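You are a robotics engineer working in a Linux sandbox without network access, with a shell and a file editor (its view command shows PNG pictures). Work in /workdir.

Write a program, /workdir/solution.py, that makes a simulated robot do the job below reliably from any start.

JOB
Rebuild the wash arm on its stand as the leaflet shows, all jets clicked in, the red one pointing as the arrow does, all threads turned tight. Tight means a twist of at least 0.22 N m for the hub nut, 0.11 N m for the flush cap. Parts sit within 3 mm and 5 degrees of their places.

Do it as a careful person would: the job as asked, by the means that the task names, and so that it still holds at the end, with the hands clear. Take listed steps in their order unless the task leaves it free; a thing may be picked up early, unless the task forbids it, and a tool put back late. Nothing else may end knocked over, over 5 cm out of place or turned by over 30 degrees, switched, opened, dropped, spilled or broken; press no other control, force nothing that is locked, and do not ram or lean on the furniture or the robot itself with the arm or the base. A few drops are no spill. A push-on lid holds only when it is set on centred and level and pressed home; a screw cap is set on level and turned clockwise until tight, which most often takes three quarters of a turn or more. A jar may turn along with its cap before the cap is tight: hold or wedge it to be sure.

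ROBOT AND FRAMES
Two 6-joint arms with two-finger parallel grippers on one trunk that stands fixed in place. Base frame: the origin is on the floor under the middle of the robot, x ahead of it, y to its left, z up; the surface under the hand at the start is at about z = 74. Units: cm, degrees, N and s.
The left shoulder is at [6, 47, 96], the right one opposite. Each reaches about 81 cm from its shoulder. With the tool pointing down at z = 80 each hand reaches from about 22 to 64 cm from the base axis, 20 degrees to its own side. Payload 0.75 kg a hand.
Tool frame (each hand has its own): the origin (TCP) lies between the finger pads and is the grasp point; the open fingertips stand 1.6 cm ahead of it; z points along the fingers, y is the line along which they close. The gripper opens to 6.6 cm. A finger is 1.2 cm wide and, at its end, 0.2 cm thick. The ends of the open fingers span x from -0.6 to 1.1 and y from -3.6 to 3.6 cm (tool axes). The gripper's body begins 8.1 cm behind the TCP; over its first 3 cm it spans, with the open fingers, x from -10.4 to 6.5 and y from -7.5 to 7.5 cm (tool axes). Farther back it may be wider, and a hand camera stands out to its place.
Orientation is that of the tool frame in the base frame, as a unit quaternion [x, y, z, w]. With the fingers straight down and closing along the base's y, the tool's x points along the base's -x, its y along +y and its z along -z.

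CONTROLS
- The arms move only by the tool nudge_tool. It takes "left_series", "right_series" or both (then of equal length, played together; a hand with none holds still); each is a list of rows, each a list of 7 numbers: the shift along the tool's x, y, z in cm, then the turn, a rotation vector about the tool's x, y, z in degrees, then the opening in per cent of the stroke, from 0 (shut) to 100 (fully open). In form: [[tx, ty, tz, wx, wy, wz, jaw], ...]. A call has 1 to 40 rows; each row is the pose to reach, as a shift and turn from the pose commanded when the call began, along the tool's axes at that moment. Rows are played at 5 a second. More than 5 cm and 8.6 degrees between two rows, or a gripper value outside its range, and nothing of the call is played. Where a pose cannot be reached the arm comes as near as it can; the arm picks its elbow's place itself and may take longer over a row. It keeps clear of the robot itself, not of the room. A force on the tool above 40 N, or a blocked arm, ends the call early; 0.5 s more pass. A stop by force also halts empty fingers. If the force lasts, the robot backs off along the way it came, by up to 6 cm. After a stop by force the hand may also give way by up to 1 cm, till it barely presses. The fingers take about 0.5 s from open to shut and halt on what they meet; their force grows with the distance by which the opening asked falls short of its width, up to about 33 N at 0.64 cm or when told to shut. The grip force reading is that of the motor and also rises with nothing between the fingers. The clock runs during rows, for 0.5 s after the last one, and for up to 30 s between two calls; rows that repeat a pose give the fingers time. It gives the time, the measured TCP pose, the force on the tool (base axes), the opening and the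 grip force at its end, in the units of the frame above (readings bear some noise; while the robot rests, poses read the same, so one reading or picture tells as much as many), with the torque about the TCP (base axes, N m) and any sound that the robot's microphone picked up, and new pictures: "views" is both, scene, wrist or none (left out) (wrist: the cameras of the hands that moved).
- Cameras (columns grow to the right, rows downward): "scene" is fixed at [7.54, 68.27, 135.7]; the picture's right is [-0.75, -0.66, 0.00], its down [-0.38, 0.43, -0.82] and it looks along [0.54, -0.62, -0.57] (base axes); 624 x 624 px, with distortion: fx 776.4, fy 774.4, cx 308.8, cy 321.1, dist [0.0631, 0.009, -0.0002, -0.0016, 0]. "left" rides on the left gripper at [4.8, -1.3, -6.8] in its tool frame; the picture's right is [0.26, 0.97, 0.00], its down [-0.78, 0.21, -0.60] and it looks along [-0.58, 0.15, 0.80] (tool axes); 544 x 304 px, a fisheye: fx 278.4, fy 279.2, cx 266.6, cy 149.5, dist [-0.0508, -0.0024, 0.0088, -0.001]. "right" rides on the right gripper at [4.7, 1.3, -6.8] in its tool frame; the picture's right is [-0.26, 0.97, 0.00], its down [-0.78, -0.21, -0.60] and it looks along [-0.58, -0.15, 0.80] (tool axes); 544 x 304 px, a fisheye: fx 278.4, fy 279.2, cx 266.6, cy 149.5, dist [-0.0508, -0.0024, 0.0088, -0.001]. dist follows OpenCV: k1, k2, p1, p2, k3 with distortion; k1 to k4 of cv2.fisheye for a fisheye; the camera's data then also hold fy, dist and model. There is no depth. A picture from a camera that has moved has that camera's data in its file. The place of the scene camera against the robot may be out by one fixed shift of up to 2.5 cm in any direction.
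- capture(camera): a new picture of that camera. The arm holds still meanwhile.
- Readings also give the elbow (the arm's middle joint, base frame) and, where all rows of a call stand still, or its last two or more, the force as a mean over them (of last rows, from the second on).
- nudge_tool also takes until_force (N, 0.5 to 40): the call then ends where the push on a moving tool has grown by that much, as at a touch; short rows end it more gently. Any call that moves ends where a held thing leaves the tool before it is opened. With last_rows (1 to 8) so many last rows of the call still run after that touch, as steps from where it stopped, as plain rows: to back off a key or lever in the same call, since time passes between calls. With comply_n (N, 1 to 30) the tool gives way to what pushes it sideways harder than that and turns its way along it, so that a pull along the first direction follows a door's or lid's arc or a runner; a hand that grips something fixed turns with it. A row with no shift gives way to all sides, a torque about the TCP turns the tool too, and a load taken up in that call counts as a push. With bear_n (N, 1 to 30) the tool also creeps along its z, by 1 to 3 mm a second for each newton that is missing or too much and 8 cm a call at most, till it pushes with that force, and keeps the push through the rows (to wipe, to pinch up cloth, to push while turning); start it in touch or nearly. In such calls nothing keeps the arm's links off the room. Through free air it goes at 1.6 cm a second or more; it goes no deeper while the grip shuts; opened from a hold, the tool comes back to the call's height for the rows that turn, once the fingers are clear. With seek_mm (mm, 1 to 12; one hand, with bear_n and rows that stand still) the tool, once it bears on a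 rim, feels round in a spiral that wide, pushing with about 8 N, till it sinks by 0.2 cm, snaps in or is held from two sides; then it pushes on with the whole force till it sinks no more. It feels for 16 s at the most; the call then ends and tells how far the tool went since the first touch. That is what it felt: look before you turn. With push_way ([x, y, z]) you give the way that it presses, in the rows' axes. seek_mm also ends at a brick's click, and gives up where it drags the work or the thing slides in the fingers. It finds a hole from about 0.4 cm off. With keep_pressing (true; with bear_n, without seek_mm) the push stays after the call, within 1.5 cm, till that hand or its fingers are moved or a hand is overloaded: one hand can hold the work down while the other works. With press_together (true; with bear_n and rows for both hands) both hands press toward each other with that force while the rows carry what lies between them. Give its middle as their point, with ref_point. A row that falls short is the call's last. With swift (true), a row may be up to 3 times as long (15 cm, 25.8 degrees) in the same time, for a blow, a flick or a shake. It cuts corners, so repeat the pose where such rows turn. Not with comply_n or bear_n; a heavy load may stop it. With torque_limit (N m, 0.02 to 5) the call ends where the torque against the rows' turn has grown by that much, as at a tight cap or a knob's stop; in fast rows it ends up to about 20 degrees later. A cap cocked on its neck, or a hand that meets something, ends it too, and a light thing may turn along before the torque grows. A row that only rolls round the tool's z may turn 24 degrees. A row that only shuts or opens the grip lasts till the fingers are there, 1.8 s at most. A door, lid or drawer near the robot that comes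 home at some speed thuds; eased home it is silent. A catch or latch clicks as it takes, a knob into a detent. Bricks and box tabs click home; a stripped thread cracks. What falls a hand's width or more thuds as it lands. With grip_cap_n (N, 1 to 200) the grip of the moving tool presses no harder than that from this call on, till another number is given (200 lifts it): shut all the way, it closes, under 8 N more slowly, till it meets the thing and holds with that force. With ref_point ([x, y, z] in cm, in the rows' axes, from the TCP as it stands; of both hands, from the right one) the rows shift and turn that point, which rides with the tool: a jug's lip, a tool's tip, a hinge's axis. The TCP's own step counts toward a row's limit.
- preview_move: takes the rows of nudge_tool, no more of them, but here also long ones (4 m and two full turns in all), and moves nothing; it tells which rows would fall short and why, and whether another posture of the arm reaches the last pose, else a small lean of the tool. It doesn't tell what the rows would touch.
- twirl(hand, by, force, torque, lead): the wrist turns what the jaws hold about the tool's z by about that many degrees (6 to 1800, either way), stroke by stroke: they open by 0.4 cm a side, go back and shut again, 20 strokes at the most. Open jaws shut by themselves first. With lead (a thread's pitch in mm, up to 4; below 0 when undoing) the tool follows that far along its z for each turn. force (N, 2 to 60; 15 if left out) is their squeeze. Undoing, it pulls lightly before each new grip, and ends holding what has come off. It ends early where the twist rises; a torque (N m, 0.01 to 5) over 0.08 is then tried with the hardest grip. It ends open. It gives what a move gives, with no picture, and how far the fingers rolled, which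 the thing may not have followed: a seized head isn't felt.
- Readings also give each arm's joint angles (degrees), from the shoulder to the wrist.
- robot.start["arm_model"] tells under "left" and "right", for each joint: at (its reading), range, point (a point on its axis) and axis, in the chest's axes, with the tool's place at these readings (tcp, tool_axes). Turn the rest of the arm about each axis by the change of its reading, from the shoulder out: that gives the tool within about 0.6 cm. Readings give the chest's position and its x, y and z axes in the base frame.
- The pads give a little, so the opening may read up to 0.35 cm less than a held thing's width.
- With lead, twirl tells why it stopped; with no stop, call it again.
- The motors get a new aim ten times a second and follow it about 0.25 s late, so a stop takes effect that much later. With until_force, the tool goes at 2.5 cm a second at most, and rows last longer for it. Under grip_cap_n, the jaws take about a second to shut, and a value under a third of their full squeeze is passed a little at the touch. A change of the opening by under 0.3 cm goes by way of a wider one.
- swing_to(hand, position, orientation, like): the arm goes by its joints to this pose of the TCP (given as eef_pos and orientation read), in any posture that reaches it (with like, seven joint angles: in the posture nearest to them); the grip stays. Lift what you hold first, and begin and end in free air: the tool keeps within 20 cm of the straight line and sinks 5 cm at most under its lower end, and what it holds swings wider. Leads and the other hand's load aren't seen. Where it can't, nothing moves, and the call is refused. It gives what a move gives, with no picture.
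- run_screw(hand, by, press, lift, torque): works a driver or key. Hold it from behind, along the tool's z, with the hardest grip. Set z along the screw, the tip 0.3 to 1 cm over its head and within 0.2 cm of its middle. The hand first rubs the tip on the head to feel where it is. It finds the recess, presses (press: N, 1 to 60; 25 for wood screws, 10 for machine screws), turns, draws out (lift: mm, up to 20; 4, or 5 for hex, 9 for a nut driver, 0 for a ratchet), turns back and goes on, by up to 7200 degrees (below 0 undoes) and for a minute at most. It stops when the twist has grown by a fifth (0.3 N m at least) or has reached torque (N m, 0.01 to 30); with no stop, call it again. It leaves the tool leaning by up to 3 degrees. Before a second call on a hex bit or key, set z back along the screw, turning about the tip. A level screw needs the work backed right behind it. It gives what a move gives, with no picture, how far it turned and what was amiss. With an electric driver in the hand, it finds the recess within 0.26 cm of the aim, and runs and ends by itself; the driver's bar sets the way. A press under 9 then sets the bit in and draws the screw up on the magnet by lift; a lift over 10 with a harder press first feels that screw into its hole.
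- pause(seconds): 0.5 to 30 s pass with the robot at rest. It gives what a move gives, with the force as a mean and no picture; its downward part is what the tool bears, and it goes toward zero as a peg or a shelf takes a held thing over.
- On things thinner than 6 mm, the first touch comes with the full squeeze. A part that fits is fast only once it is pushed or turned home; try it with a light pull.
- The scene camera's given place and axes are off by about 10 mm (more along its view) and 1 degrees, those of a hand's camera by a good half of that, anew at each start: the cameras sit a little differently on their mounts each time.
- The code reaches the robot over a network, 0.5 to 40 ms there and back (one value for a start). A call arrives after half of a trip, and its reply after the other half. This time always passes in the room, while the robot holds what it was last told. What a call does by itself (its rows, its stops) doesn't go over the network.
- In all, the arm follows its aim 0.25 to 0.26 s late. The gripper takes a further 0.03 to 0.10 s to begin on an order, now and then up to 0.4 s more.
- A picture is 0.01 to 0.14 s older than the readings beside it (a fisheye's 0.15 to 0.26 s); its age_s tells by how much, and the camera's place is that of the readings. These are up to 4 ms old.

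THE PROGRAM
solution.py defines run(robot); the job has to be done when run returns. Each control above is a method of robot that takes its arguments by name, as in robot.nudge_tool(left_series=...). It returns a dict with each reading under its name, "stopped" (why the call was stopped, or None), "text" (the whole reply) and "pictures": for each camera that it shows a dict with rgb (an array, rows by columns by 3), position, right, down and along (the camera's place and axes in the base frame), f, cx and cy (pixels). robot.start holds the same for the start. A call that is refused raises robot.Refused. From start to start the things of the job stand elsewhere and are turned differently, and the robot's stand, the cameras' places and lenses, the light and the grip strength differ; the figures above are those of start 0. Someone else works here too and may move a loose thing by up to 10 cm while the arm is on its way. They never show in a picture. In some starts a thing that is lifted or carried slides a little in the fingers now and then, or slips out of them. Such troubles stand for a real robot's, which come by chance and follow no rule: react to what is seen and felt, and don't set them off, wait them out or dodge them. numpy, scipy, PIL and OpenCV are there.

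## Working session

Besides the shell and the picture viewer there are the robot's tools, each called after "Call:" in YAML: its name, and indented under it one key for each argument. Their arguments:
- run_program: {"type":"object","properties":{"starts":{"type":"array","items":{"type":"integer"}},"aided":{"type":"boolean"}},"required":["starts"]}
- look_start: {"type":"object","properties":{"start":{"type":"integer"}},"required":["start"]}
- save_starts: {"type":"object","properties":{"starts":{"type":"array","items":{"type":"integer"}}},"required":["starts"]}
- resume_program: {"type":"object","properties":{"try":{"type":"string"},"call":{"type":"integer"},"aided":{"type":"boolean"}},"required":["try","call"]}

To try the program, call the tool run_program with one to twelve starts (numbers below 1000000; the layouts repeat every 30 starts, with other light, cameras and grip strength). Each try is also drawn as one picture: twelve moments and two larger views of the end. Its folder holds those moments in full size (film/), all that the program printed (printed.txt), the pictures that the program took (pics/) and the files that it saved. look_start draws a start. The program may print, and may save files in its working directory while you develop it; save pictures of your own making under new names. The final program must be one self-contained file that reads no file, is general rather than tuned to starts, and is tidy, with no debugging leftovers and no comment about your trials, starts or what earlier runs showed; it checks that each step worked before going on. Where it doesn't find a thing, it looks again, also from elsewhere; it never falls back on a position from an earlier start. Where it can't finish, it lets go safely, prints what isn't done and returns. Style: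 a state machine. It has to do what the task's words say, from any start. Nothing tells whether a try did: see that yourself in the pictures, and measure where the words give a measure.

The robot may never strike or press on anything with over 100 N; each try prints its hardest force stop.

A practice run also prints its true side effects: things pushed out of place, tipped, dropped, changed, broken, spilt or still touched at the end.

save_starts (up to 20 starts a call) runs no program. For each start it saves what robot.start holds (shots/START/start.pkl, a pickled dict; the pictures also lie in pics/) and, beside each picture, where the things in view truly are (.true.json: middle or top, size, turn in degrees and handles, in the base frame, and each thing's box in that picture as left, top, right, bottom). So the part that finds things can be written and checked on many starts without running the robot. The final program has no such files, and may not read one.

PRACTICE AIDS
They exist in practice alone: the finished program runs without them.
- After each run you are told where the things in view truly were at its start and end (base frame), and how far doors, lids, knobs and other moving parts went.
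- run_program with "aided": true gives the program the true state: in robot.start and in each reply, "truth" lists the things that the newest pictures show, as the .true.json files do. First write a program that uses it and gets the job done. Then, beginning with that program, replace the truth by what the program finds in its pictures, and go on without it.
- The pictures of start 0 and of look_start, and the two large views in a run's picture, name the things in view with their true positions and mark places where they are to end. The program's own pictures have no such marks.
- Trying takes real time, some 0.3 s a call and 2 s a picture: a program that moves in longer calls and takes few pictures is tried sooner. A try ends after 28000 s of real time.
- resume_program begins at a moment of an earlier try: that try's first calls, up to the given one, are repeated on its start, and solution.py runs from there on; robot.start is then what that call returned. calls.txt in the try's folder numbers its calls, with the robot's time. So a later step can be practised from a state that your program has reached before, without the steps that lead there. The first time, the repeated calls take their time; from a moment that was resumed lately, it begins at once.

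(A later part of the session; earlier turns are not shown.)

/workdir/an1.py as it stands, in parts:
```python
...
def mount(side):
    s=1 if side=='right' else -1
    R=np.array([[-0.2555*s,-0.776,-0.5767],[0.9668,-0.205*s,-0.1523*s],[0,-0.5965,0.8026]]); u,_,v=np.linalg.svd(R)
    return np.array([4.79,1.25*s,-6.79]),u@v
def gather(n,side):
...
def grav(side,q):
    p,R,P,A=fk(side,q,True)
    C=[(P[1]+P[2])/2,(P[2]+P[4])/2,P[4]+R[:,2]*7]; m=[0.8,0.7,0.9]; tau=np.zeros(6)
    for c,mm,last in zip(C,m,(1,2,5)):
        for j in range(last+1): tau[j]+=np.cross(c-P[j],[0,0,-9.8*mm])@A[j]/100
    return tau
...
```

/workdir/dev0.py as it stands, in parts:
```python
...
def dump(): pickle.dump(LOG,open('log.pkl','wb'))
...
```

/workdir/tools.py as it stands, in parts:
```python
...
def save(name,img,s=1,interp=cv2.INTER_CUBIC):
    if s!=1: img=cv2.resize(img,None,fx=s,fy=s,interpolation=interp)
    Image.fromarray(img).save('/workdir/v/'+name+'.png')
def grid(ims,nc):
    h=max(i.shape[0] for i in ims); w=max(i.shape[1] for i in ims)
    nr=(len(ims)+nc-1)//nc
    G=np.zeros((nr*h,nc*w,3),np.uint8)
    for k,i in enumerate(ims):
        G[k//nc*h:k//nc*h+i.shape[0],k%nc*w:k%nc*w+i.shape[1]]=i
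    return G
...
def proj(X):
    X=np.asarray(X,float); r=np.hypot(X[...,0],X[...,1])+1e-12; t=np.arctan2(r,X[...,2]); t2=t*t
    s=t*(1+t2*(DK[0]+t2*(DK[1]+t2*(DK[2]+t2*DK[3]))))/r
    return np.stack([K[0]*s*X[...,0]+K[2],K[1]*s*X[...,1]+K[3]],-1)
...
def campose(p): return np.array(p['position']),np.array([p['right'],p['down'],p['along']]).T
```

View /workdir/v/a.png

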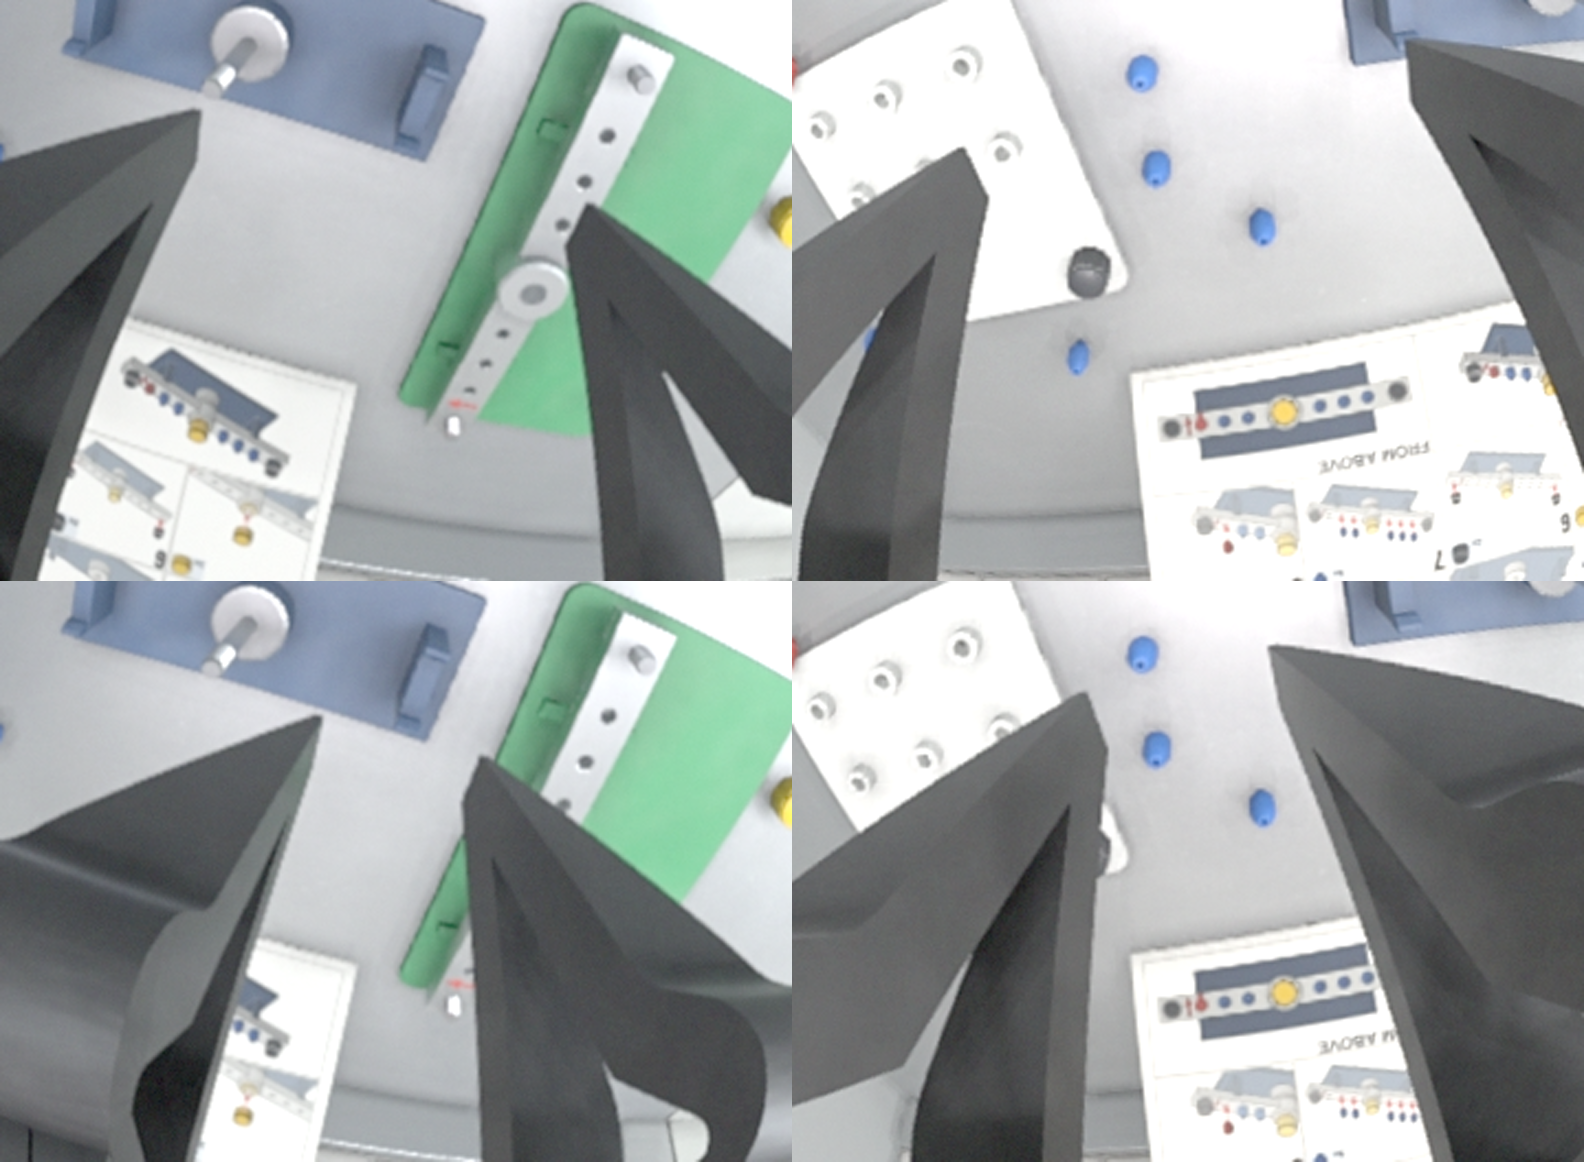

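```bash
cd /workdir; cat > an2.py <<'E'
from an1 import *
import sys
def calib(n,side):
    D=gather(n,side); mp,mR=mount(side)
    for d in D: d['g']=grav(side,d['q'])
    sig=np.array([1,1,1,2,2,3]+[.6]*3+[.4]*3+[.01,.05,.1,.5,.5,.01]+[.3,.3,.3,.4,.4,.4])
    def res(z):
        x=z*sig; r=[]
        for d in D:
            p,R=truepose(side,x,d['q']); c=p+R@(mp+x[6:9]); Rc=R@rv(x[9:12])@mR
            r.append((proj((d['X']-c)@Rc)-d['U']).ravel()/0.5)
        return np.r_[np.concatenate(r),z]
    return least_squares(res,np.zeros(24),loss='soft_l1').x*sig
def truepose(side,x,q):
    p,R=fk(side,q+x[:6]+x[12:18]*grav(side,q))
    return SH[side]+rv(x[18:21])@(p-SH[side])+x[21:24],rv(x[18:21])@R
def truecam(side,x,pic):
    c,R=campose(pic); mp,mR=mount(side); tR=R@mR.T; u,_,v=np.linalg.svd(tR); tR=u@v; q=ik(side,c-tR@mp,tR)
    p,R=truepose(side,x,q); return p+R@(mp+x[6:9]),R@rv(x[9:12])@mR
def search(img,u,n,reach,pol=None):
    offs=np.arange(-reach-1,reach+1.01,.5)
    S=(u[:,None]+offs[None,:,None]*n[:,None]).astype(np.float32)
    v=cv2.remap(img,S[...,0],S[...,1],cv2.INTER_CUBIC,borderMode=cv2.BORDER_REPLICATE)
    d=v[:,2:]-v[:,:-2]; offs=offs[1:-1]
    s=np.linalg.norm(d,axis=-1) if d.ndim==3 else np.maximum(pol*d,0)
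    w=s*np.exp(-.5*(offs/reach)**2); k=np.clip(w.argmax(1),1,len(offs)-2); i=np.arange(len(u))
    a,b,c=s[i,k-1],s[i,k],s[i,k+1]; den=np.minimum(a-2*b+c,-1e-6)
    return offs[k]+.5*np.clip(.5*(a-c)/den,-1,1),b*(b>=np.maximum(a,c))
if __name__=='__main__':
    C={(n,s):calib(n,s) for n in (0,6,14) for s in ('left','right')}
    pickle.dump(C,open('cal004.pkl','wb'))
    for k,x in C.items(): print(k,x[6:12])
    # finger model: per finger xa,xb,zt,y0,t,kfar,knear,kyout,kxout,kyin
    def lines(f,s,w):
        xa,xb,zt,y0,t,kf,kn,ky,kx,ki=f; y=s*(w/2+y0)
        h=np.linspace(0.25,2.6,10)[:,None]; e=np.linspace(.2,.8,5)[:,None]
        A=np.array([xa,y,zt]);B=np.array([xb,y,zt])
        df=np.array([-kf,s*ki,-1]);do=np.array([kx,s*ky,-1]);dn=np.array([kn,s*ki,-1])
        return [(B+h*df,df),(A+[0,s*t,0]+h*do,do),(A+e*(B-A),B-A),(A+h*dn,dn)]
    V=[]
    for ci,(n,s) in enumerate(C):
        for l in pickle.load(open(f'runs/004_start{n}/log.pkl','rb')):
            if l['tag']=='jaw' and l['side']==s and l['last'][s+'_gripper_width']>2:
                im=l['d']['pictures'][s]['rgb']; V.append((ci,s,l['last'][s+'_gripper_width'],im,np.sqrt(im.astype(np.float32).mean(2))))
    X=list(C.values())
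    def pts(z,v):
        ci,s,w,_,_=v; mp,mR=mount(s); m=X[ci][6:12]+z[20+ci*6:26+ci*6]; c=mp+m[:3]; R=rv(m[3:])@mR; U=[];N=[]
        for k,sg in enumerate((-1,1)):
            f=z[k*10:k*10+10]; mid=proj((np.array([.3,sg*(w/2+.5),0.2])-c)@R)
            for j,(P,d) in enumerate(lines(f,sg,w)[:3]):
                u=proj((P-c)@R); t=proj((P+d*.01-c)@R)-u; nn=np.c_[t[:,1],-t[:,0]]; nn/=np.linalg.norm(nn,axis=1)[:,None]
                nn*=np.sign(((u-mid)*nn).sum()); 
                if j!=1 and sg*c[1]>w/2-.9: u=u*np.nan
                U.append(u);N.append(nn)
        return np.vstack(U),np.vstack(N)
    z=np.r_[[.7,-.5,1.6,0,.2,.2,.2,.45,.3,0]*2,np.zeros(36)]; z0=z.copy()
    sg=np.r_[[.5,.5,.3,.3,.1,.3,.3,.3,.3,.1]*2,[.15,.15,.25,.3,.3,.3]*6]
    for reach in (20,14,10,6,4,2,2):
        M=[]
        for v in V:
            u,nn=pts(z,v); good=np.isfinite(u[:,0]); o,s=search(v[4],np.nan_to_num(u),nn,reach,1); good&=s>.5
            M.append((np.nan_to_num(u)+o[:,None]*nn,nn,good))
        def res(z): return np.r_[np.concatenate([np.nan_to_num(((pts(z,v)[0]-m[0])*m[1]).sum(1))[m[2]] for v,m in zip(V,M)])/max(.5,reach/5),(z-z0)/sg]
        o=least_squares(res,z,loss='soft_l1',max_nfev=6); z=o.x; print(reach,np.median(abs(o.fun))*max(.5,reach/5),z[:10],z[10:20])
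    print(z[20:].reshape(6,6)); pickle.dump(z,open('fing.pkl','wb'))
E
time python3 an2.py
```

```text
(0, 'left') [ 0.5  -0.37 -1.29 -0.06  0.18  0.05]
(0, 'right') [-0.39 -0.59  0.36 -0.13 -0.35  0.05]
(6, 'left') [ 0.1   0.21 -0.08  0.36 -0.35 -0.02]
(6, 'right') [ 0.7   0.89  0.31  0.13 -0.21 -0.03]
(14, 'left') [ 0.54 -0.09 -0.29  0.23  0.08 -0.01]
(14, 'right') [-0.76 -0.31  0.39 -0.1  -0.39  0.03]
20 0.29542748284958753 [ 0.78 -0.18  1.6  -0.    0.19  0.31  0.2   0.4   0.21  0.07] [ 0.81 -0.19  1.61  0.06  0.18  0.29  0.2   0.42  0.21  0.07]
14 0.18315126411407814 [ 0.87 -0.1   1.55 -0.04  0.2   0.33  0.2   0.42  0.21  0.09] [ 0.89 -0.1   1.55  0.03  0.18  0.34  0.2   0.44  0.2   0.1 ]
10 0.1725736631531117 [ 0.86 -0.1   1.55 -0.04  0.2   0.34  0.2   0.43  0.21  0.09] [ 0.89 -0.1   1.56  0.04  0.17  0.35  0.2   0.44  0.2   0.1 ]
6 0.15734967462804914 [ 0.86 -0.1   1.55 -0.04  0.21  0.35  0.2   0.43  0.21  0.09] [ 0.89 -0.1   1.57  0.04  0.14  0.35  0.2   0.44  0.2   0.1 ]
4 0.14684369553832863 [ 0.86 -0.1   1.55 -0.04  0.21  0.35  0.2   0.43  0.21  0.09] [ 0.89 -0.11  1.58  0.05  0.13  0.35  0.2   0.43  0.2   0.1 ]
2 0.13051381588496677 [ 0.85 -0.1   1.57 -0.04  0.22  0.35  0.2   0.42  0.21  0.09] [ 0.89 -0.11  1.59  0.05  0.12  0.34  0.2   0.43  0.2   0.1 ]
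2 0.12665462958637244 [ 0.85 -0.1   1.55 -0.04  0.22  0.36  0.2   0.43  0.21  0.1 ] [ 0.89 -0.11  1.59  0.05  0.12  0.34  0.2   0.44  0.2   0.1 ]
[[-0.1   0.04  0.04  0.1   0.14  0.16]
 [-0.01 -0.01 -0.   -0.03 -0.03  0.11]
 [ 0.01  0.05 -0.04  0.14 -0.02 -0.11]
 [ 0.02 -0.07 -0.16 -0.29  0.01 -0.02]
 [-0.02 -0.01  0.07  0.07  0.01 -0.19]
 [ 0.   -0.02  0.12  0.01 -0.18 -0.23]]
real	0m30.518s
user	0m32.486s
sys	0m0.380s
```

```bash
cd /workdir; cat > vis.py <<'E'
import numpy as np, cv2
from tools import proj, unproj
class Lathe:
    """Solid of revolution; profile (r,z) runs counter-clockwise round the cross-section."""
    def __init__(s, profile, at=(0,0,0), axes=None, n=32, crease=0.5):
        s.rz=np.array(profile,float); s.at=np.array(at,float); s.axes=np.eye(3) if axes is None else axes; s.n=n; s.crease=crease
        d=np.roll(s.rz,-1,0)-s.rz; s.len=np.linalg.norm(d,axis=1); s.nrm=np.c_[d[:,1],-d[:,0]]/s.len[:,None]
        s.z0=s.rz[:,1].min()-.1; s.cell=.02
        m=np.zeros((int((s.rz[:,1].max()-s.z0)/s.cell)+8,2*int(s.rz[:,0].max()/s.cell)+17),np.uint8); s.mid=m.shape[1]//2
        for sg in (1,-1): cv2.fillPoly(m,[np.round(np.c_[s.mid+sg*s.rz[:,0]/s.cell,(s.rz[:,1]-s.z0)/s.cell]).astype(np.int32)],1)
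        s.section=cv2.erode(m,np.ones((5,5),np.uint8))[:,s.mid:]>0
    def inside(s,X):
        X=(X-s.at)@s.axes; h,w=s.section.shape
        return s.section[np.clip(((X[...,2]-s.z0)/s.cell+.5).astype(int),0,h-1),np.minimum((np.hypot(X[...,0],X[...,1])/s.cell+.5).astype(int),w-1)]
    def contour(s,eye):
        e=(eye-s.at)@s.axes; rho=np.hypot(e[0],e[1])+1e-9; pe=np.arctan2(e[1],e[0]); out=[]
        a=pe+(np.arange(s.n)+.5)*2*np.pi/s.n; er=np.c_[np.cos(a),np.sin(a),0*a]; et=np.c_[-np.sin(a),np.cos(a),0*a]; ez=np.array([0,0,1.])
        for i,(r,z) in enumerate(s.rz):
            if r>0:
                P=er*r+ez*z; n1=er*s.nrm[i-1,0]+ez*s.nrm[i-1,1]; n2=er*s.nrm[i,0]+ez*s.nrm[i,1]
                f1=((e-P)*n1).sum(1)>0; f2=((e-P)*n2).sum(1)>0
                out.append((P,et,n1+n2,np.where(f1^f2,1.,np.where(f1&f2,s.crease*(s.nrm[i-1]@s.nrm[i]<.8),0))))
            r2,z2=s.rz[(i+1)%len(s.rz)]; nr,nz=s.nrm[i]
            if nr>.2 and s.len[i]>.25:
                c=(r-nz*(e[2]-z)/nr)/rho; k=6; t=(np.arange(k)[:,None]+.5)/k
                for sg in (1,-1):
                    b=pe+sg*np.arccos(np.clip(c,-1,1)); u=np.array([np.cos(b),np.sin(b),0]); T=u*(r2-r)+ez*(z2-z)
                    out.append((u*r+ez*z+t*T,np.tile(T/s.len[i],(k,1)),np.tile(u*nr+ez*nz,(k,1)),np.full(k,float(abs(c)<1))))
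        P,T,O,W=[np.concatenate(x) for x in zip(*out)]
        return P@s.axes.T+s.at,T@s.axes.T,O@s.axes.T,W
class Block:
    def __init__(s,lo,hi,n=(12,6,4),crease=.5): s.lo=np.minimum(lo,hi).astype(float); s.hi=np.maximum(lo,hi).astype(float); s.n=n; s.crease=crease
    def inside(s,X): return ((X>s.lo+.04)&(X<s.hi-.04)).all(-1)
    def contour(s,eye):
        out=[]; I=np.eye(3)
        for a in range(3):
            b,c=(a+1)%3,(a+2)%3; k=s.n[a]
            for sb in (-1,1):
                for sc in (-1,1):
                    P=np.zeros((k,3)); P[:,a]=s.lo[a]+(np.arange(k)+.5)/k*(s.hi[a]-s.lo[a]); P[:,b]=(s.hi if sb>0 else s.lo)[b]; P[:,c]=(s.hi if sc>0 else s.lo)[c]
                    f1=sb*(eye[b]-P[0,b])>0; f2=sc*(eye[c]-P[0,c])>0
                    out.append((P,np.tile(I[a],(k,1)),np.tile(sb*I[b]+sc*I[c],(k,1)),np.full(k,1. if f1!=f2 else s.crease*f1)))
        return [np.concatenate(x) for x in zip(*out)]
class Ring:
    def __init__(s,at,r,n=20): s.at=np.array(at,float); s.r=r; s.n=n
    def inside(s,X): return np.zeros(X.shape[:-1],bool)
    def contour(s,eye):
        a=np.arange(s.n)*2*np.pi/s.n; er=np.c_[np.cos(a),np.sin(a),0*a]
        return s.at+er*s.r,np.c_[-np.sin(a),np.cos(a),0*a],er,np.full(s.n,float(eye[2]>s.at[2]))
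STEPS=np.r_[np.arange(.06,1,.12),np.arange(1,8,.35)]
def contour(model,eye,occl=True):
    P,T,O,W=[np.concatenate(x) for x in zip(*[m.contour(eye) for m in model])]
    if occl:
        k=np.flatnonzero(W>0); v=eye-P[k]; v/=np.linalg.norm(v,axis=1)[:,None]; X=P[k,None]+STEPS[None,:,None]*v[:,None]
        hid=np.zeros(len(k),bool)
        for m in model: hid|=m.inside(X).any(1)
        W[k[hid]]=0
    return P,T,O,W
def image_contour(c,Rc,p,R,P,T,O):
    f=lambda X: proj((X@R.T+p-c)@Rc)
    u=f(P); t=f(P+.01*T)-u; n=np.c_[t[:,1],-t[:,0]]; n/=np.linalg.norm(n,axis=1)[:,None]+1e-12
    n*=np.where(((f(P+.01*O)-u)*n).sum(1)<0,-1,1)[:,None]
    return u,n
E
cat > an3.py <<'E'
from an2 import *; from vis import *
C=pickle.load(open('cal004.pkl','rb'))
L=[l for l in pickle.load(open('runs/005_start6/log.pkl','rb')) if 'pic' in l]
def view(l,n=6):
    s=l['pic']; pic=l['d']['pictures'][s]; c,R=truecam(s,C[n,s],pic); rgb=pic['rgb']
    fm=cv2.morphologyEx((rgb.max(2)<62).astype(np.uint8),cv2.MORPH_OPEN,np.ones((3,3))); fm&=(np.ptp(rgb,axis=2)<14)
    n_,lab,st,_=cv2.connectedComponentsWithStats(fm); fm=np.isin(lab,[i for i in range(1,n_) if st[i,4]>6000]); fm=cv2.dilate(fm.astype(np.uint8),np.ones((9,9)))
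    return dict(c=c,R=R,rgb=rgb,img=np.sqrt(rgb.astype(np.float32)),fm=fm)
V=[view(l) for l in L]
def draw(v,model,p,R,s=4,half=60):
    P,T,O,W=contour(model,(v['c']-p)@R); u,n=image_contour(v['c'],v['R'],p,R,P,T,O)
    im=cv2.resize((255*(v['rgb']/255.)**.7).astype(np.uint8),None,fx=s,fy=s,interpolation=cv2.INTER_CUBIC)
    for a,w in zip(u,W):
        if w>0: cv2.circle(im,tuple(np.round(((a+.5)*s-.5)*8).astype(int)),9,(255,0,255) if w==1 else (0,255,255),-1,cv2.LINE_AA,3)
    if half is None: return im
    m=u[W>0].mean(0); im=cv2.copyMakeBorder(im,*[half*s]*4,cv2.BORDER_CONSTANT); x,y=(m*s).astype(int)
    return im[max(y,0):y+2*half*s,max(x,0):x+2*half*s]
def fitdims(make,d0,ds,inst,reaches=(5,4,3,2,1.5,1.5),ps=.12):
    # inst: (view,p,yaw,group)
    G=sorted({i[3] for i in inst}); nd=len(d0); d0=np.array(d0,float)
    sig=np.r_[ds,[.1,.1,.03,3]*len(G),[ps,ps,ps,.2,.2,.2]*len(inst)]; z=np.zeros(len(sig))
    def state(z):
        x=z*sig; out=[]
        for k,(v,p,yaw,g) in enumerate(inst):
            a=x[nd+4*G.index(g):][:4]; b=x[nd+4*len(G)+6*k:][:6]
            out.append((np.array(p)+a[:3]+b[:3],rv(b[3:])@Rz(yaw+a[3])))
        return make(*(d0+x[:nd])),out
    def cont(z,occl):
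        m,S=state(z); o=[]
        for (v,*_),(p,R) in zip(inst,S):
            P,T,O,W=contour(m,(v['c']-p)@R,occl); o.append((*image_contour(v['c'],v['R'],p,R,P,T,O),W))
        return o
    for reach in reaches:
        M=[]
        for (v,*_),(u,n,W) in zip(inst,cont(z,True)):
            o,s=search(v['img'],u,n,reach); ui=np.round(u).astype(int); ins=(ui>2).all(1)&(ui<[541,301]).all(1); ui[~ins]=0
            w=W*ins*(v['fm'][ui[:,1],ui[:,0]]==0)*np.minimum(s/1.5,1)*(s>.35); M.append((u+o[:,None]*n,n,w))
        f=lambda z: np.r_[np.concatenate([(((c[0]-m[0])*m[1]).sum(1)*m[2])[m[2]>0] for c,m in zip(cont(z,False),M)])/max(.5,reach/3),z]
        o=least_squares(f,z,loss='cauchy',max_nfev=3,diff_step=None); z=o.x
    print('dims',d0+(z*sig)[:nd],'pose',(z*sig)[nd:nd+4*len(G)],'med',np.median(abs(o.fun))*.5)
    return state(z)
if __name__=='__main__':
    ims=[]
    def go(make,d0,ds,inst,half=50):
        m,S=fitdims(make,d0,ds,inst)
        for (v,*_),(p,R) in list(zip(inst,S))[:2]: ims.append(cv2.resize(draw(v,m,p,R,half=half),(400,400)))
    jet=lambda rs,z1,r,z2,rt,h:[Lathe([(0,0),(rs-.08,0),(rs,.1),(rs,z1),(r,z1),(r,z2),(rt,h),(0,h)],crease=0)]
    go(jet,[.4,.7,.8,2.1,.4,2.9],[.1,.2,.05,.2,.1,.05],[(V[20],[35.4,-25,74],0,0),(V[18],[35.4,-25,74],0,0),(V[20],[41.3,-17.8,74],0,1),(V[18],[41.3,-17.8,74],0,1)],30)
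    red=lambda rs,z1,r,z2,rt,h,nz,na,nl,nr:[Lathe([(0,0),(rs-.08,0),(rs,.1),(rs,z1),(r,z1),(r,z2),(rt,h),(0,h)],crease=0),Lathe([(0,0),(nr,0),(nr,nl),(0,nl)],at=(0,0,nz),axes=Rz(-90)@Ry(90-na),n=16)]
    for yaw in (-128+180,-128):
      go(red,[.4,.7,.8,2.3,.45,2.55,2.0,20,1.7,.3],[.1,.2,.05,.2,.1,.2,.3,10,.2,.05],[(V[20],[36.3,-14.9,74],yaw,0),(V[19],[36.3,-14.9,74],yaw,0)],30)
    go(lambda r,z,rt,h:[Lathe([(0,0),(r,0),(r,z),(rt,h),(0,h)],crease=0)],[1.3,1.8,1.2,2.2],[.1,.2,.1,.1],[(V[21],[58.6,-16.9,74],0,0),(V[16],[58.6,-16.9,74],0,0),(V[21],[59.2,-24.6,74.8],0,1),(V[15],[58.6,-16.9,74],0,0)])
    go(lambda r,z,rt,h:[Lathe([(0,0),(r,0),(r,z),(rt,h),(0,h)],crease=0)],[1.6,1.6,1.5,2.0],[.1,.2,.1,.1],[(V[1],[60.3,15.1,74],0,0),(V[0],[60.3,15.1,74],0,0),(V[5],[60.3,15.1,74],0,0),(V[15],[60.3,15.1,74],0,0)])
    go(lambda r,ri,h:[Lathe([(ri,0),(r,0),(r,h),(ri,h)])],[1.5,.55,.8],[.1,.1,.05],[(V[0],[54.5,16.4,74],0,0),(V[5],[54.5,16.4,74],0,0),(V[4],[54.5,16.4,74],0,0),(V[15],[54.5,16.4,74],0,0)])
    go(lambda r,ri,z,rs,h:[Lathe([(ri,0),(r,0),(r,z),(rs,z),(rs,h-.15),(rs-.12,h),(ri,h)])],[1.5,.55,.8,.8,3.0],[.1,.1,.2,.1,.1],[(V[3],[59.8,1.2,74],0,0),(V[2],[59.8,1.2,74],0,0),(V[16],[59.8,1.2,74],0,0),(V[17],[59.8,1.2,74],0,0)])
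    save('a',grid(ims,4))
E
time python3 an3.py
```

```text
dims [0.39 0.86 0.78 2.09 0.41 2.81] pose [ 0.01 -0.    0.    0.    0.02  0.04  0.   -0.  ] med 0.11945050883608388
dims [ 0.3   0.5   0.77  2.18  0.42  2.44  1.65 19.14  1.56  0.3 ] pose [ 0.1  -0.04  0.    1.13] med 0.09264735141016413Traceback (most recent call last):
  File "/workdir/an3.py", line 51, in <module>
    go(red,[.4,.7,.8,2.3,.45,2.55,2.0,20,1.7,.3],[.1,.2,.05,.2,.1,.2,.3,10,.2,.05],[(V[20],[36.3,-14.9,74],yaw,0),(V[19],[36.3,-14.9,74],yaw,0)],30)
    ~~^^^^^^^^^^^^^^^^^^^^^^^^^^^^^^^^^^^^^^^^^^^^^^^^^^^^^^^^^^^^^^^^^^^^^^^^^^^^^^^^^^^^^^^^^^^^^^^^^^^^^^^^^^^^^^^^^^^^^^^^^^^^^^^^^^^^^^^^^^^^^^
  File "/workdir/an3.py", line 45, in go
    m,S=fitdims(make,d0,ds,inst)
        ~~~~~~~^^^^^^^^^^^^^^^^^
  File "/workdir/an3.py", line 39, in fitdims
    o=least_squares(f,z,loss='cauchy',max_nfev=3,diff_step=None); z=o.x
    return func(*args, **kwargs)
    result = trf(vector_fun.fun, vector_fun.jac, x0, f0, J0, lb, ub, ftol, xtol,
                 gtol, max_nfev, x_scale, loss_function, tr_solver,
                 tr_options.copy(), verbose, callback=callback_wrapped)
    return trf_no_bounds(
        fun, jac, x0, f0, J0, ftol, xtol, gtol, max_nfev, x_scale,
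        loss_function, tr_solver, tr_options, verbose, callback=callback)
    f_new = fun(x_new)
    self._update_fun()
    ~~~~~~~~~~~~~~~~^^
    self.f = self.fun_wrapped(xp_copy(self.x))
             ~~~~~~~~~~~~~~~~^^^^^^^^^^^^^^^^^
    return np.atleast_1d(self.fun(x))
                         ~~~~~~~~^^^
    return self.f(x, *self.args, **self.kwargs)
           ~~~~~~^^^^^^^^^^^^^^^^^^^^^^^^^^^^^^
  File "/workdir/an3.py", line 38, in <lambda>
    f=lambda z: np.r_[np.concatenate([(((c[0]-m[0])*m[1]).sum(1)*m[2])[m[2]>0] for c,m in zip(cont(z,False),M)])/max(.5,reach/3),z]
                                         ~~~~^~~~~
ValueError: operands could not be broadcast together with shapes (260,2) (272,2) 

real	0m3.229s
user	0m4.146s
sys	0m0.163s
```

View /workdir/v/a.png

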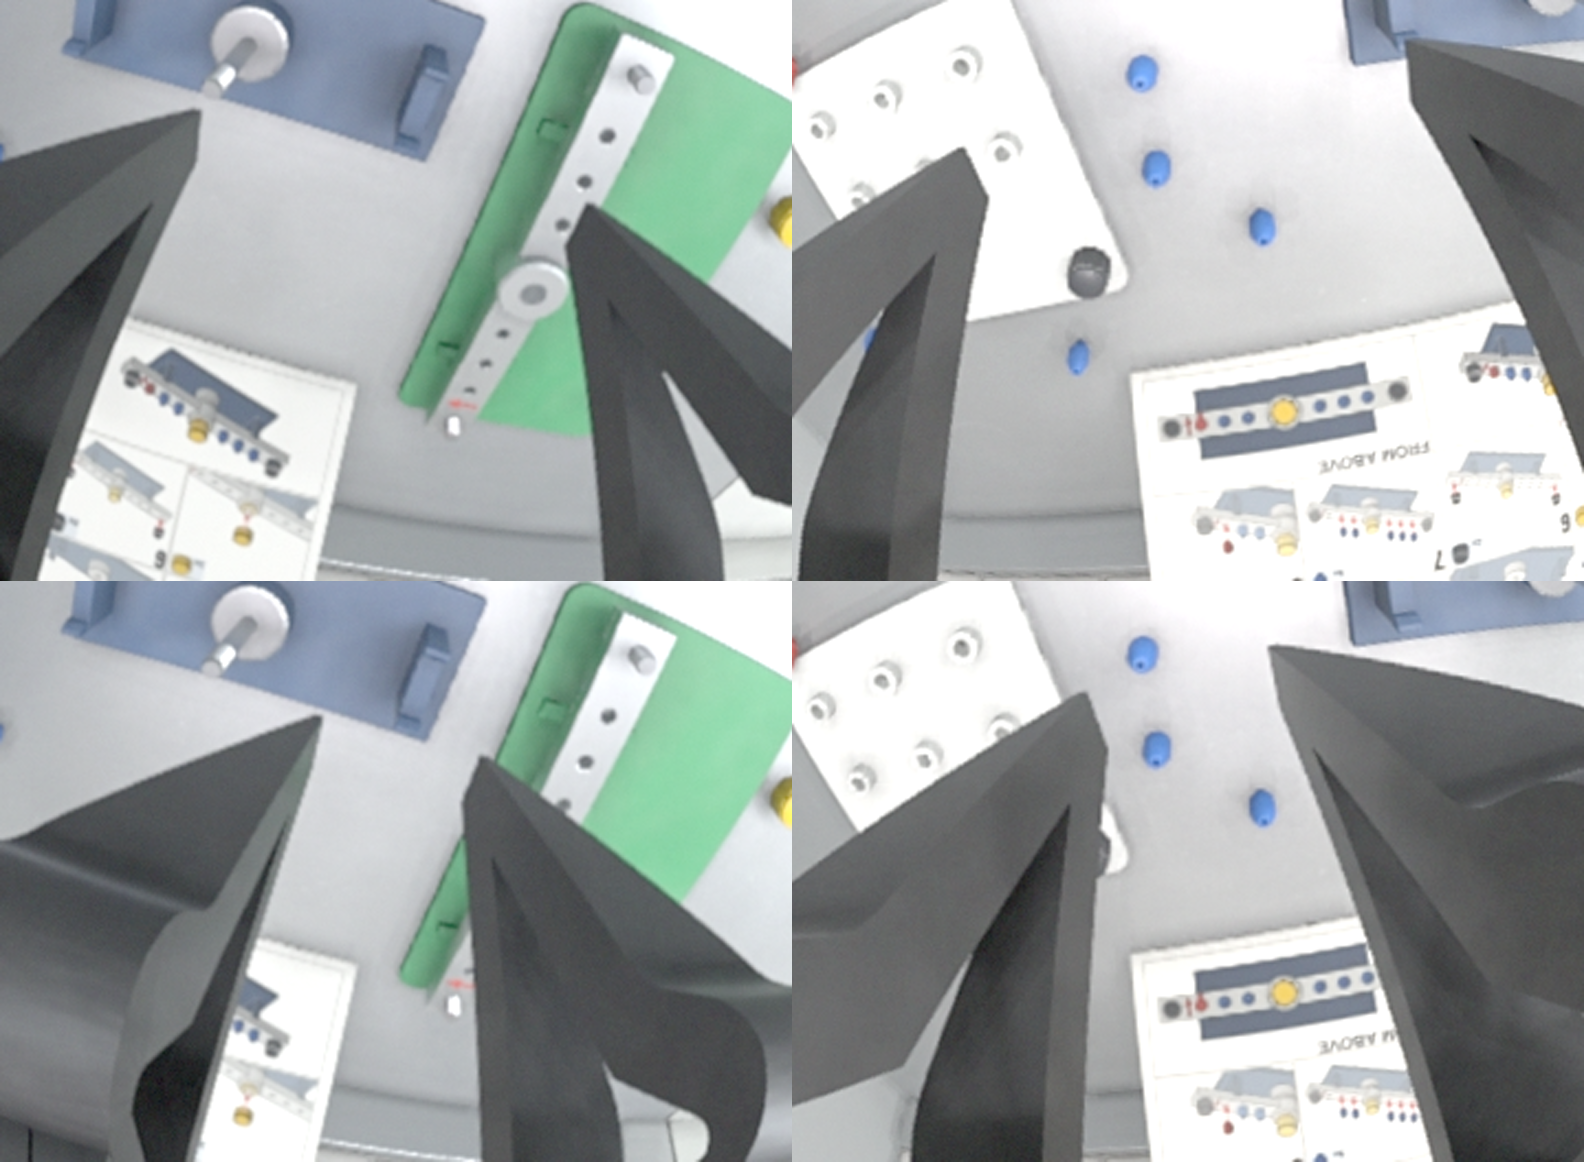

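```bash
cd /workdir; sed -i 's/if nr>.2 and s.len\[i\]>.25:/if nr>1e-6:/; s/np.full(k,float(abs(c)<1))/np.full(k,float(abs(c)<1 and s.len[i]>.25))/' vis.py; sed -i 's/for yaw in (-128+180,-128):/for yaw in (-128+180,):/; s/\[.4,.7,.8,2.3,.45,2.55,2.0,20,1.7,.3\]/[.39,.86,.78,2.5,.45,2.8,2.1,20,1.6,.3]/' an3.py; time python3 an3.py
```

```text
dims [0.39 0.86 0.78 2.09 0.41 2.81] pose [ 0.01 -0.    0.    0.    0.02  0.04  0.   -0.  ] med 0.11945050883608388
dims [ 0.26  0.78  0.76  2.36  0.44  2.61  2.05 20.48  1.32  0.23] pose [ 0.   -0.05 -0.    1.01] med 0.11919238418218775
dims [1.32 1.52 1.2  2.06] pose [ 0.05  0.01  0.01  0.   -0.    0.03  0.    0.  ] med 0.12222993627523235
dims [1.62 1.57 1.54 1.93] pose [-0.02  0.06 -0.    0.  ] med 0.11249370646663563
dims [1.52 0.55 0.65] pose [-0.01  0.02  0.   -0.  ] med 0.17757412525956356
dims [1.58 0.49 0.88 0.78 2.98] pose [-0.01  0.02 -0.   -0.  ] med 0.1825929814046528
real	0m7.262s
user	0m10.242s
sys	0m0.120s
```

View /workdir/v/a.png

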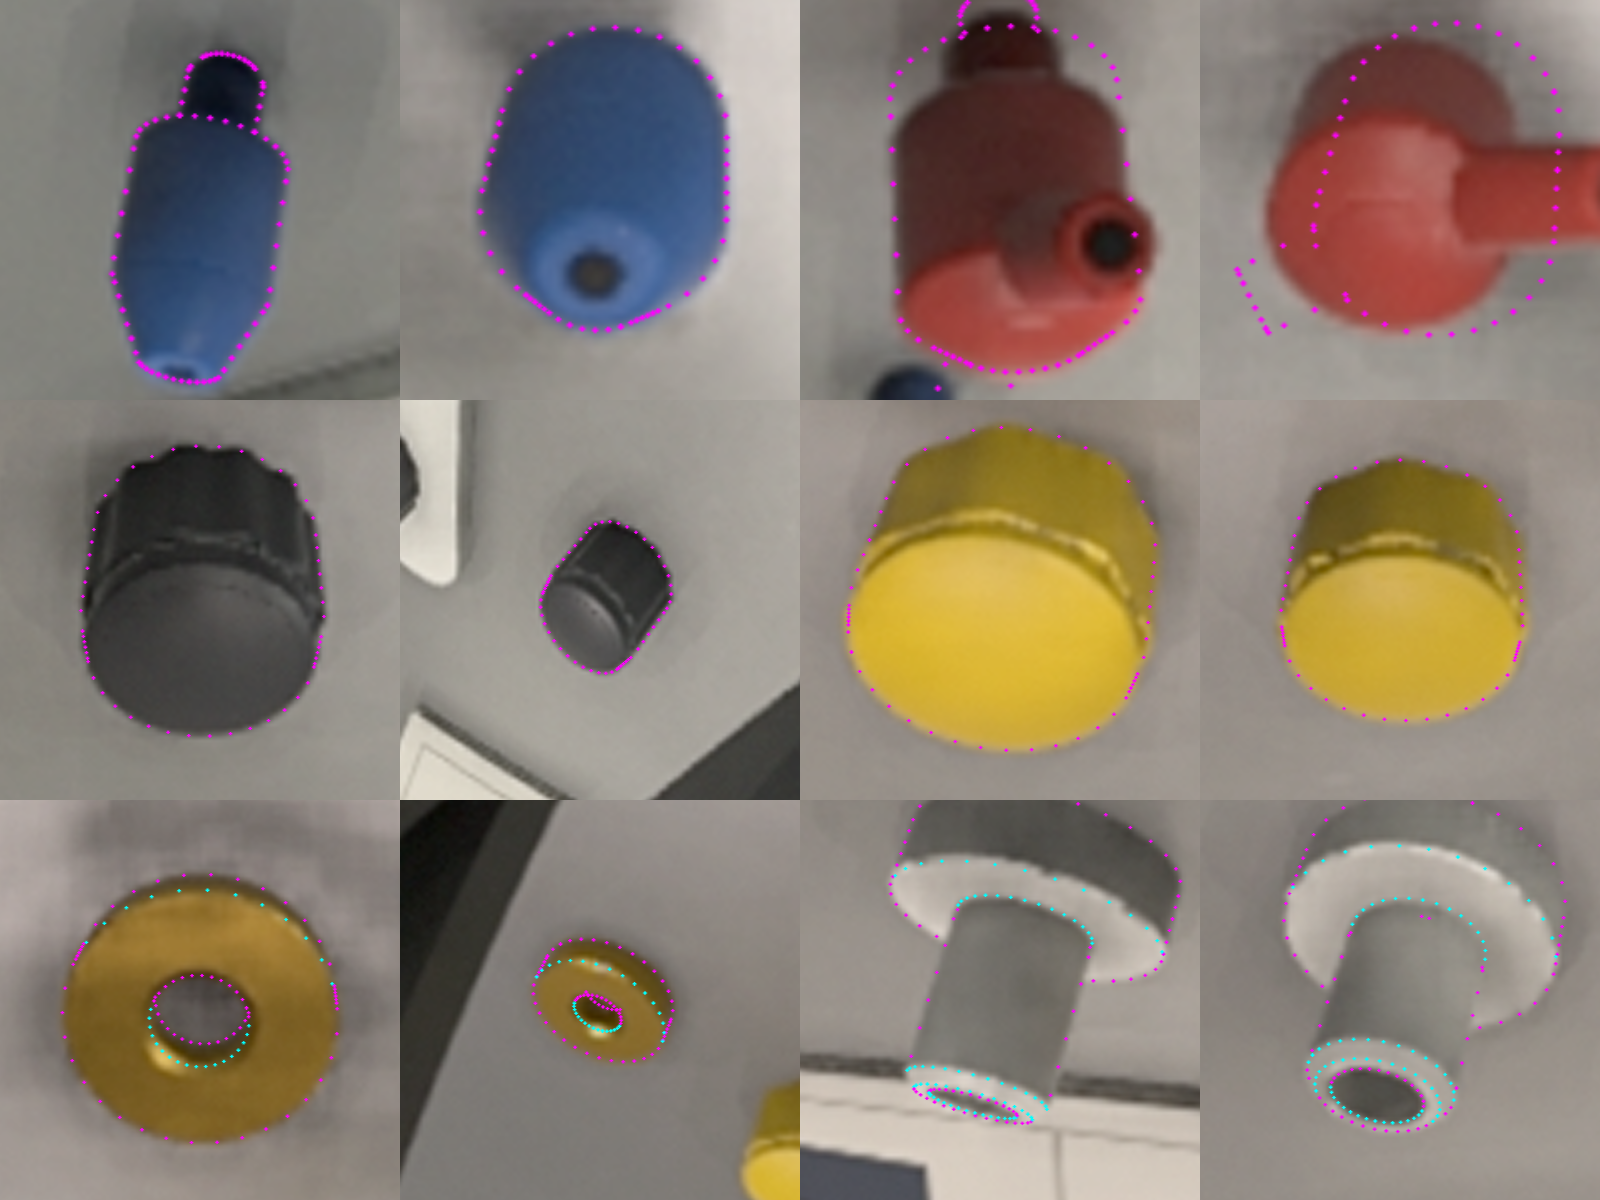

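```bash
cd /workdir; cat > an4.py <<'E'
from an3 import *
ims=[]
red=lambda rs,z1,r,z2,rt,h,nz,na,nl,nr:[Lathe([(0,0),(rs-.08,0),(rs,.1),(rs,z1),(r,z1),(r,z2),(rt,h),(0,h)],crease=0),Lathe([(0,0),(nr,0),(nr,nl),(0,nl)],at=(0,0,nz),axes=Ry(90-na),n=16)]
p=np.array([36.3,-14.9,74])-Rz(142)@[.45,0,0]
inst=[(V[20],p,142,0),(V[19],p,142,0),(V[18],p,142,0)]
m,S=fitdims(red,[.39,.86,.78,2.3,.45,2.6,2.1,20,1.6,.3],[.05,.1,.05,.2,.1,.2,.3,10,.2,.05],inst,reaches=(8,6,5,4,3,2,1.5,1.5))
for (v,*_),(p,R) in list(zip(inst,S))[:2]: ims.append(cv2.resize(draw(v,m,p,R,half=32),(400,400)))
# ortho views
def ortho(v,p,R,z,xr,yr,s=40):
    xs=np.arange(xr[0],xr[1],1/s); ys=np.arange(yr[1],yr[0],-1/s); X,Y=np.meshgrid(xs,ys)
    u=proj((np.stack([X,Y,X*0+z],-1)@R.T+p-v['c'])@v['R']).astype(np.float32)
    im=cv2.remap((255*(v['rgb']/255.)**.7).astype(np.uint8),u[...,0],u[...,1],cv2.INTER_CUBIC)
    for x in range(int(xr[0]),int(xr[1])+1):
        cv2.line(im,(int((x-xr[0])*s),0),(int((x-xr[0])*s),8),(255,255,0)); 
        if x%2==0: cv2.putText(im,str(x),(int((x-xr[0])*s)-5,22),0,.4,(255,255,0))
    for y in range(int(yr[0]),int(yr[1])+1): cv2.line(im,(0,int((yr[1]-y)*s)),(8,int((yr[1]-y)*s)),(255,255,0))
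    return im
o=[ortho(V[i],np.array([57.3,30.5,75.4]),Rz(4),2.0,(-17,17),(-3,3)) for i in (6,7,9)]
o+=[ortho(V[16],np.array([41.7,1.8,74]),Rz(-68),0.8,(-17,17),(-6,6))[::1]]
im=np.vstack(o); G=np.zeros((im.shape[0],im.shape[1]+400,3),np.uint8); G[:,:-400]=im; G[:800,-400:]=np.vstack(ims); save('a',G)
E
python3 an4.py
```

```text
Traceback (most recent call last):
  File "/workdir/an4.py", line 6, in <module>
    m,S=fitdims(red,[.39,.86,.78,2.3,.45,2.6,2.1,20,1.6,.3],[.05,.1,.05,.2,.1,.2,.3,10,.2,.05],inst,reaches=(8,6,5,4,3,2,1.5,1.5))
        ~~~~~~~^^^^^^^^^^^^^^^^^^^^^^^^^^^^^^^^^^^^^^^^^^^^^^^^^^^^^^^^^^^^^^^^^^^^^^^^^^^^^^^^^^^^^^^^^^^^^^^^^^^^^^^^^^^^^^^^^^^
  File "/workdir/an3.py", line 39, in fitdims
    o=least_squares(f,z,loss='cauchy',max_nfev=3,diff_step=None); z=o.x
  File "/workdir/an3.py", line 38, in <lambda>
    f=lambda z: np.r_[np.concatenate([(((c[0]-m[0])*m[1]).sum(1)*m[2])[m[2]>0] for c,m in zip(cont(z,False),M)])/max(.5,reach/3),z]
                                         ~~~~^~~~~
ValueError: operands could not be broadcast together with shapes (272,2) (284,2) 
```

View /workdir/v/a.png

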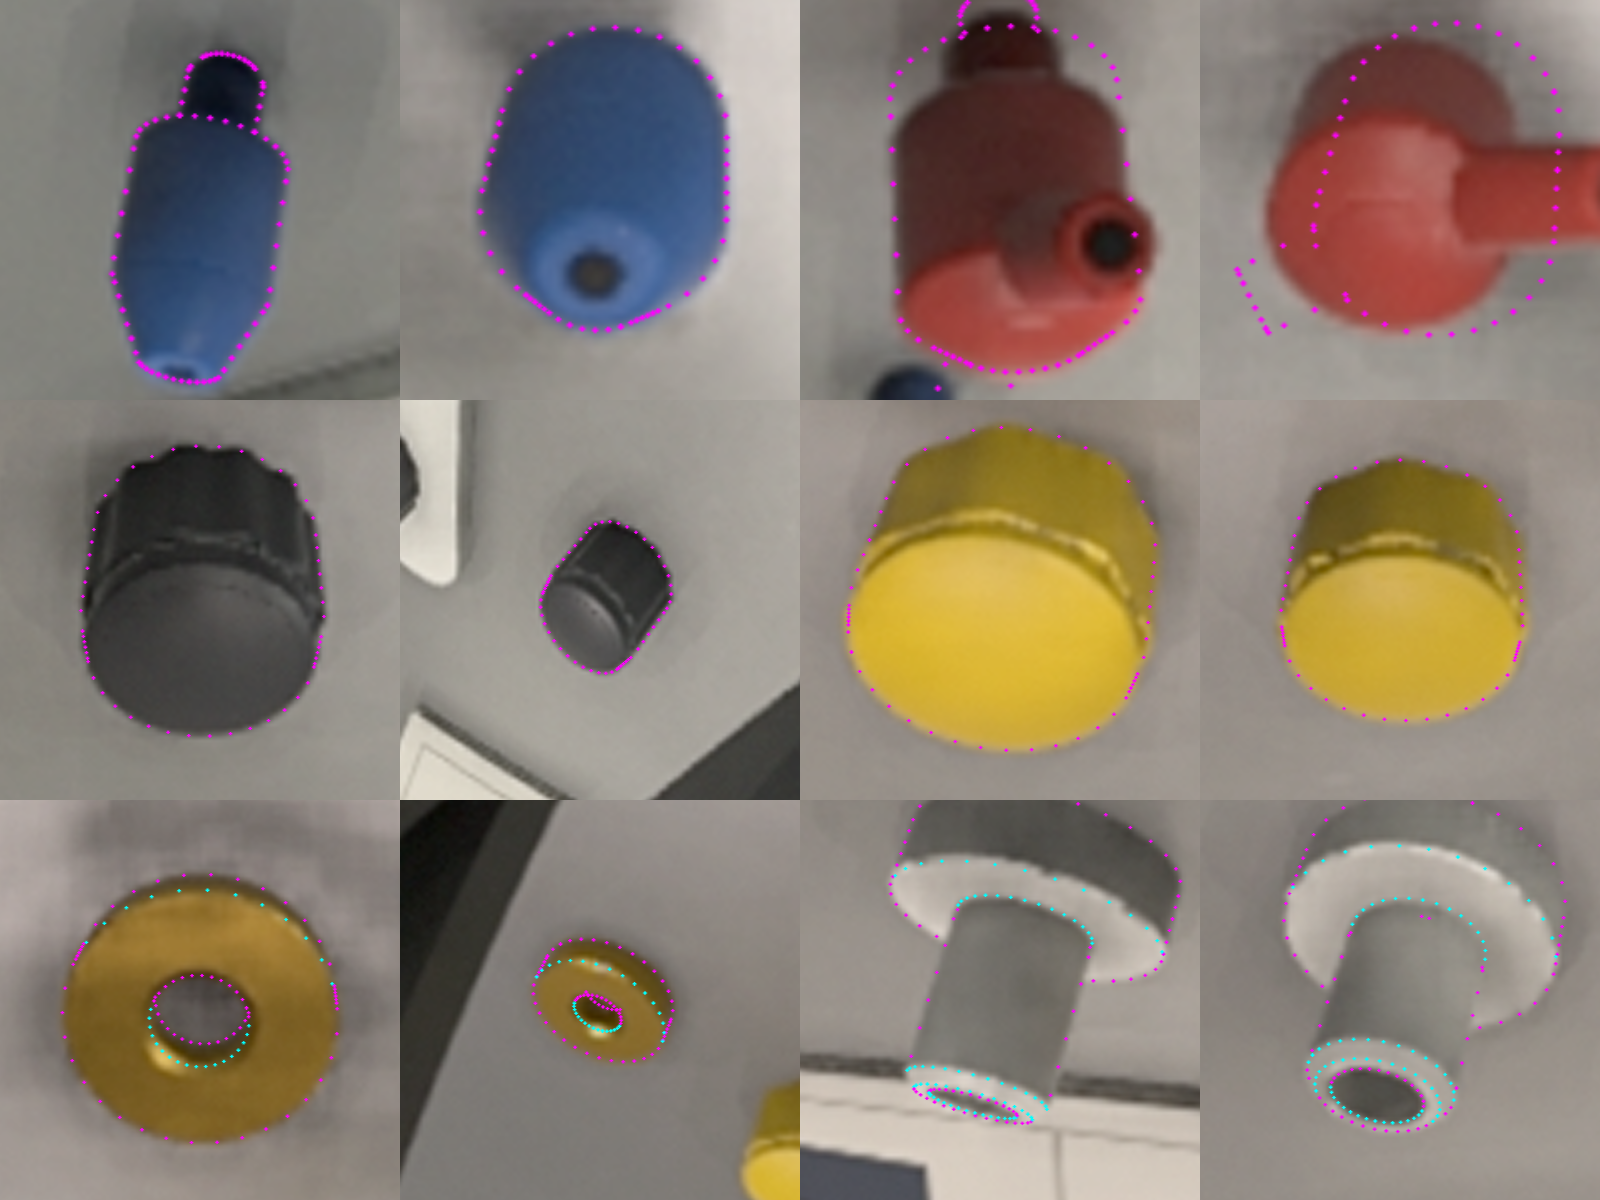

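```bash
cd /workdir; sed -i 's/if nr>1e-6:/if r>0 and r2>0:/; s/c=(r-nz\*(e\[2\]-z)\/nr)\/rho/c=(r-nz*(e[2]-z)\/max(nr,1e-6))\/rho/; s/abs(c)<1 and s.len\[i\]>.25/nr>.1 and abs(c)<1 and s.len[i]>.25/' vis.py; python3 an4.py 2>&1 | tail -3
```

```text
dims [ 0.41  0.87  0.78  2.13  0.44  2.39  1.99 18.35  1.64  0.26] pose [-0.    0.01 -0.    0.05] med 0.11744104201626591
```

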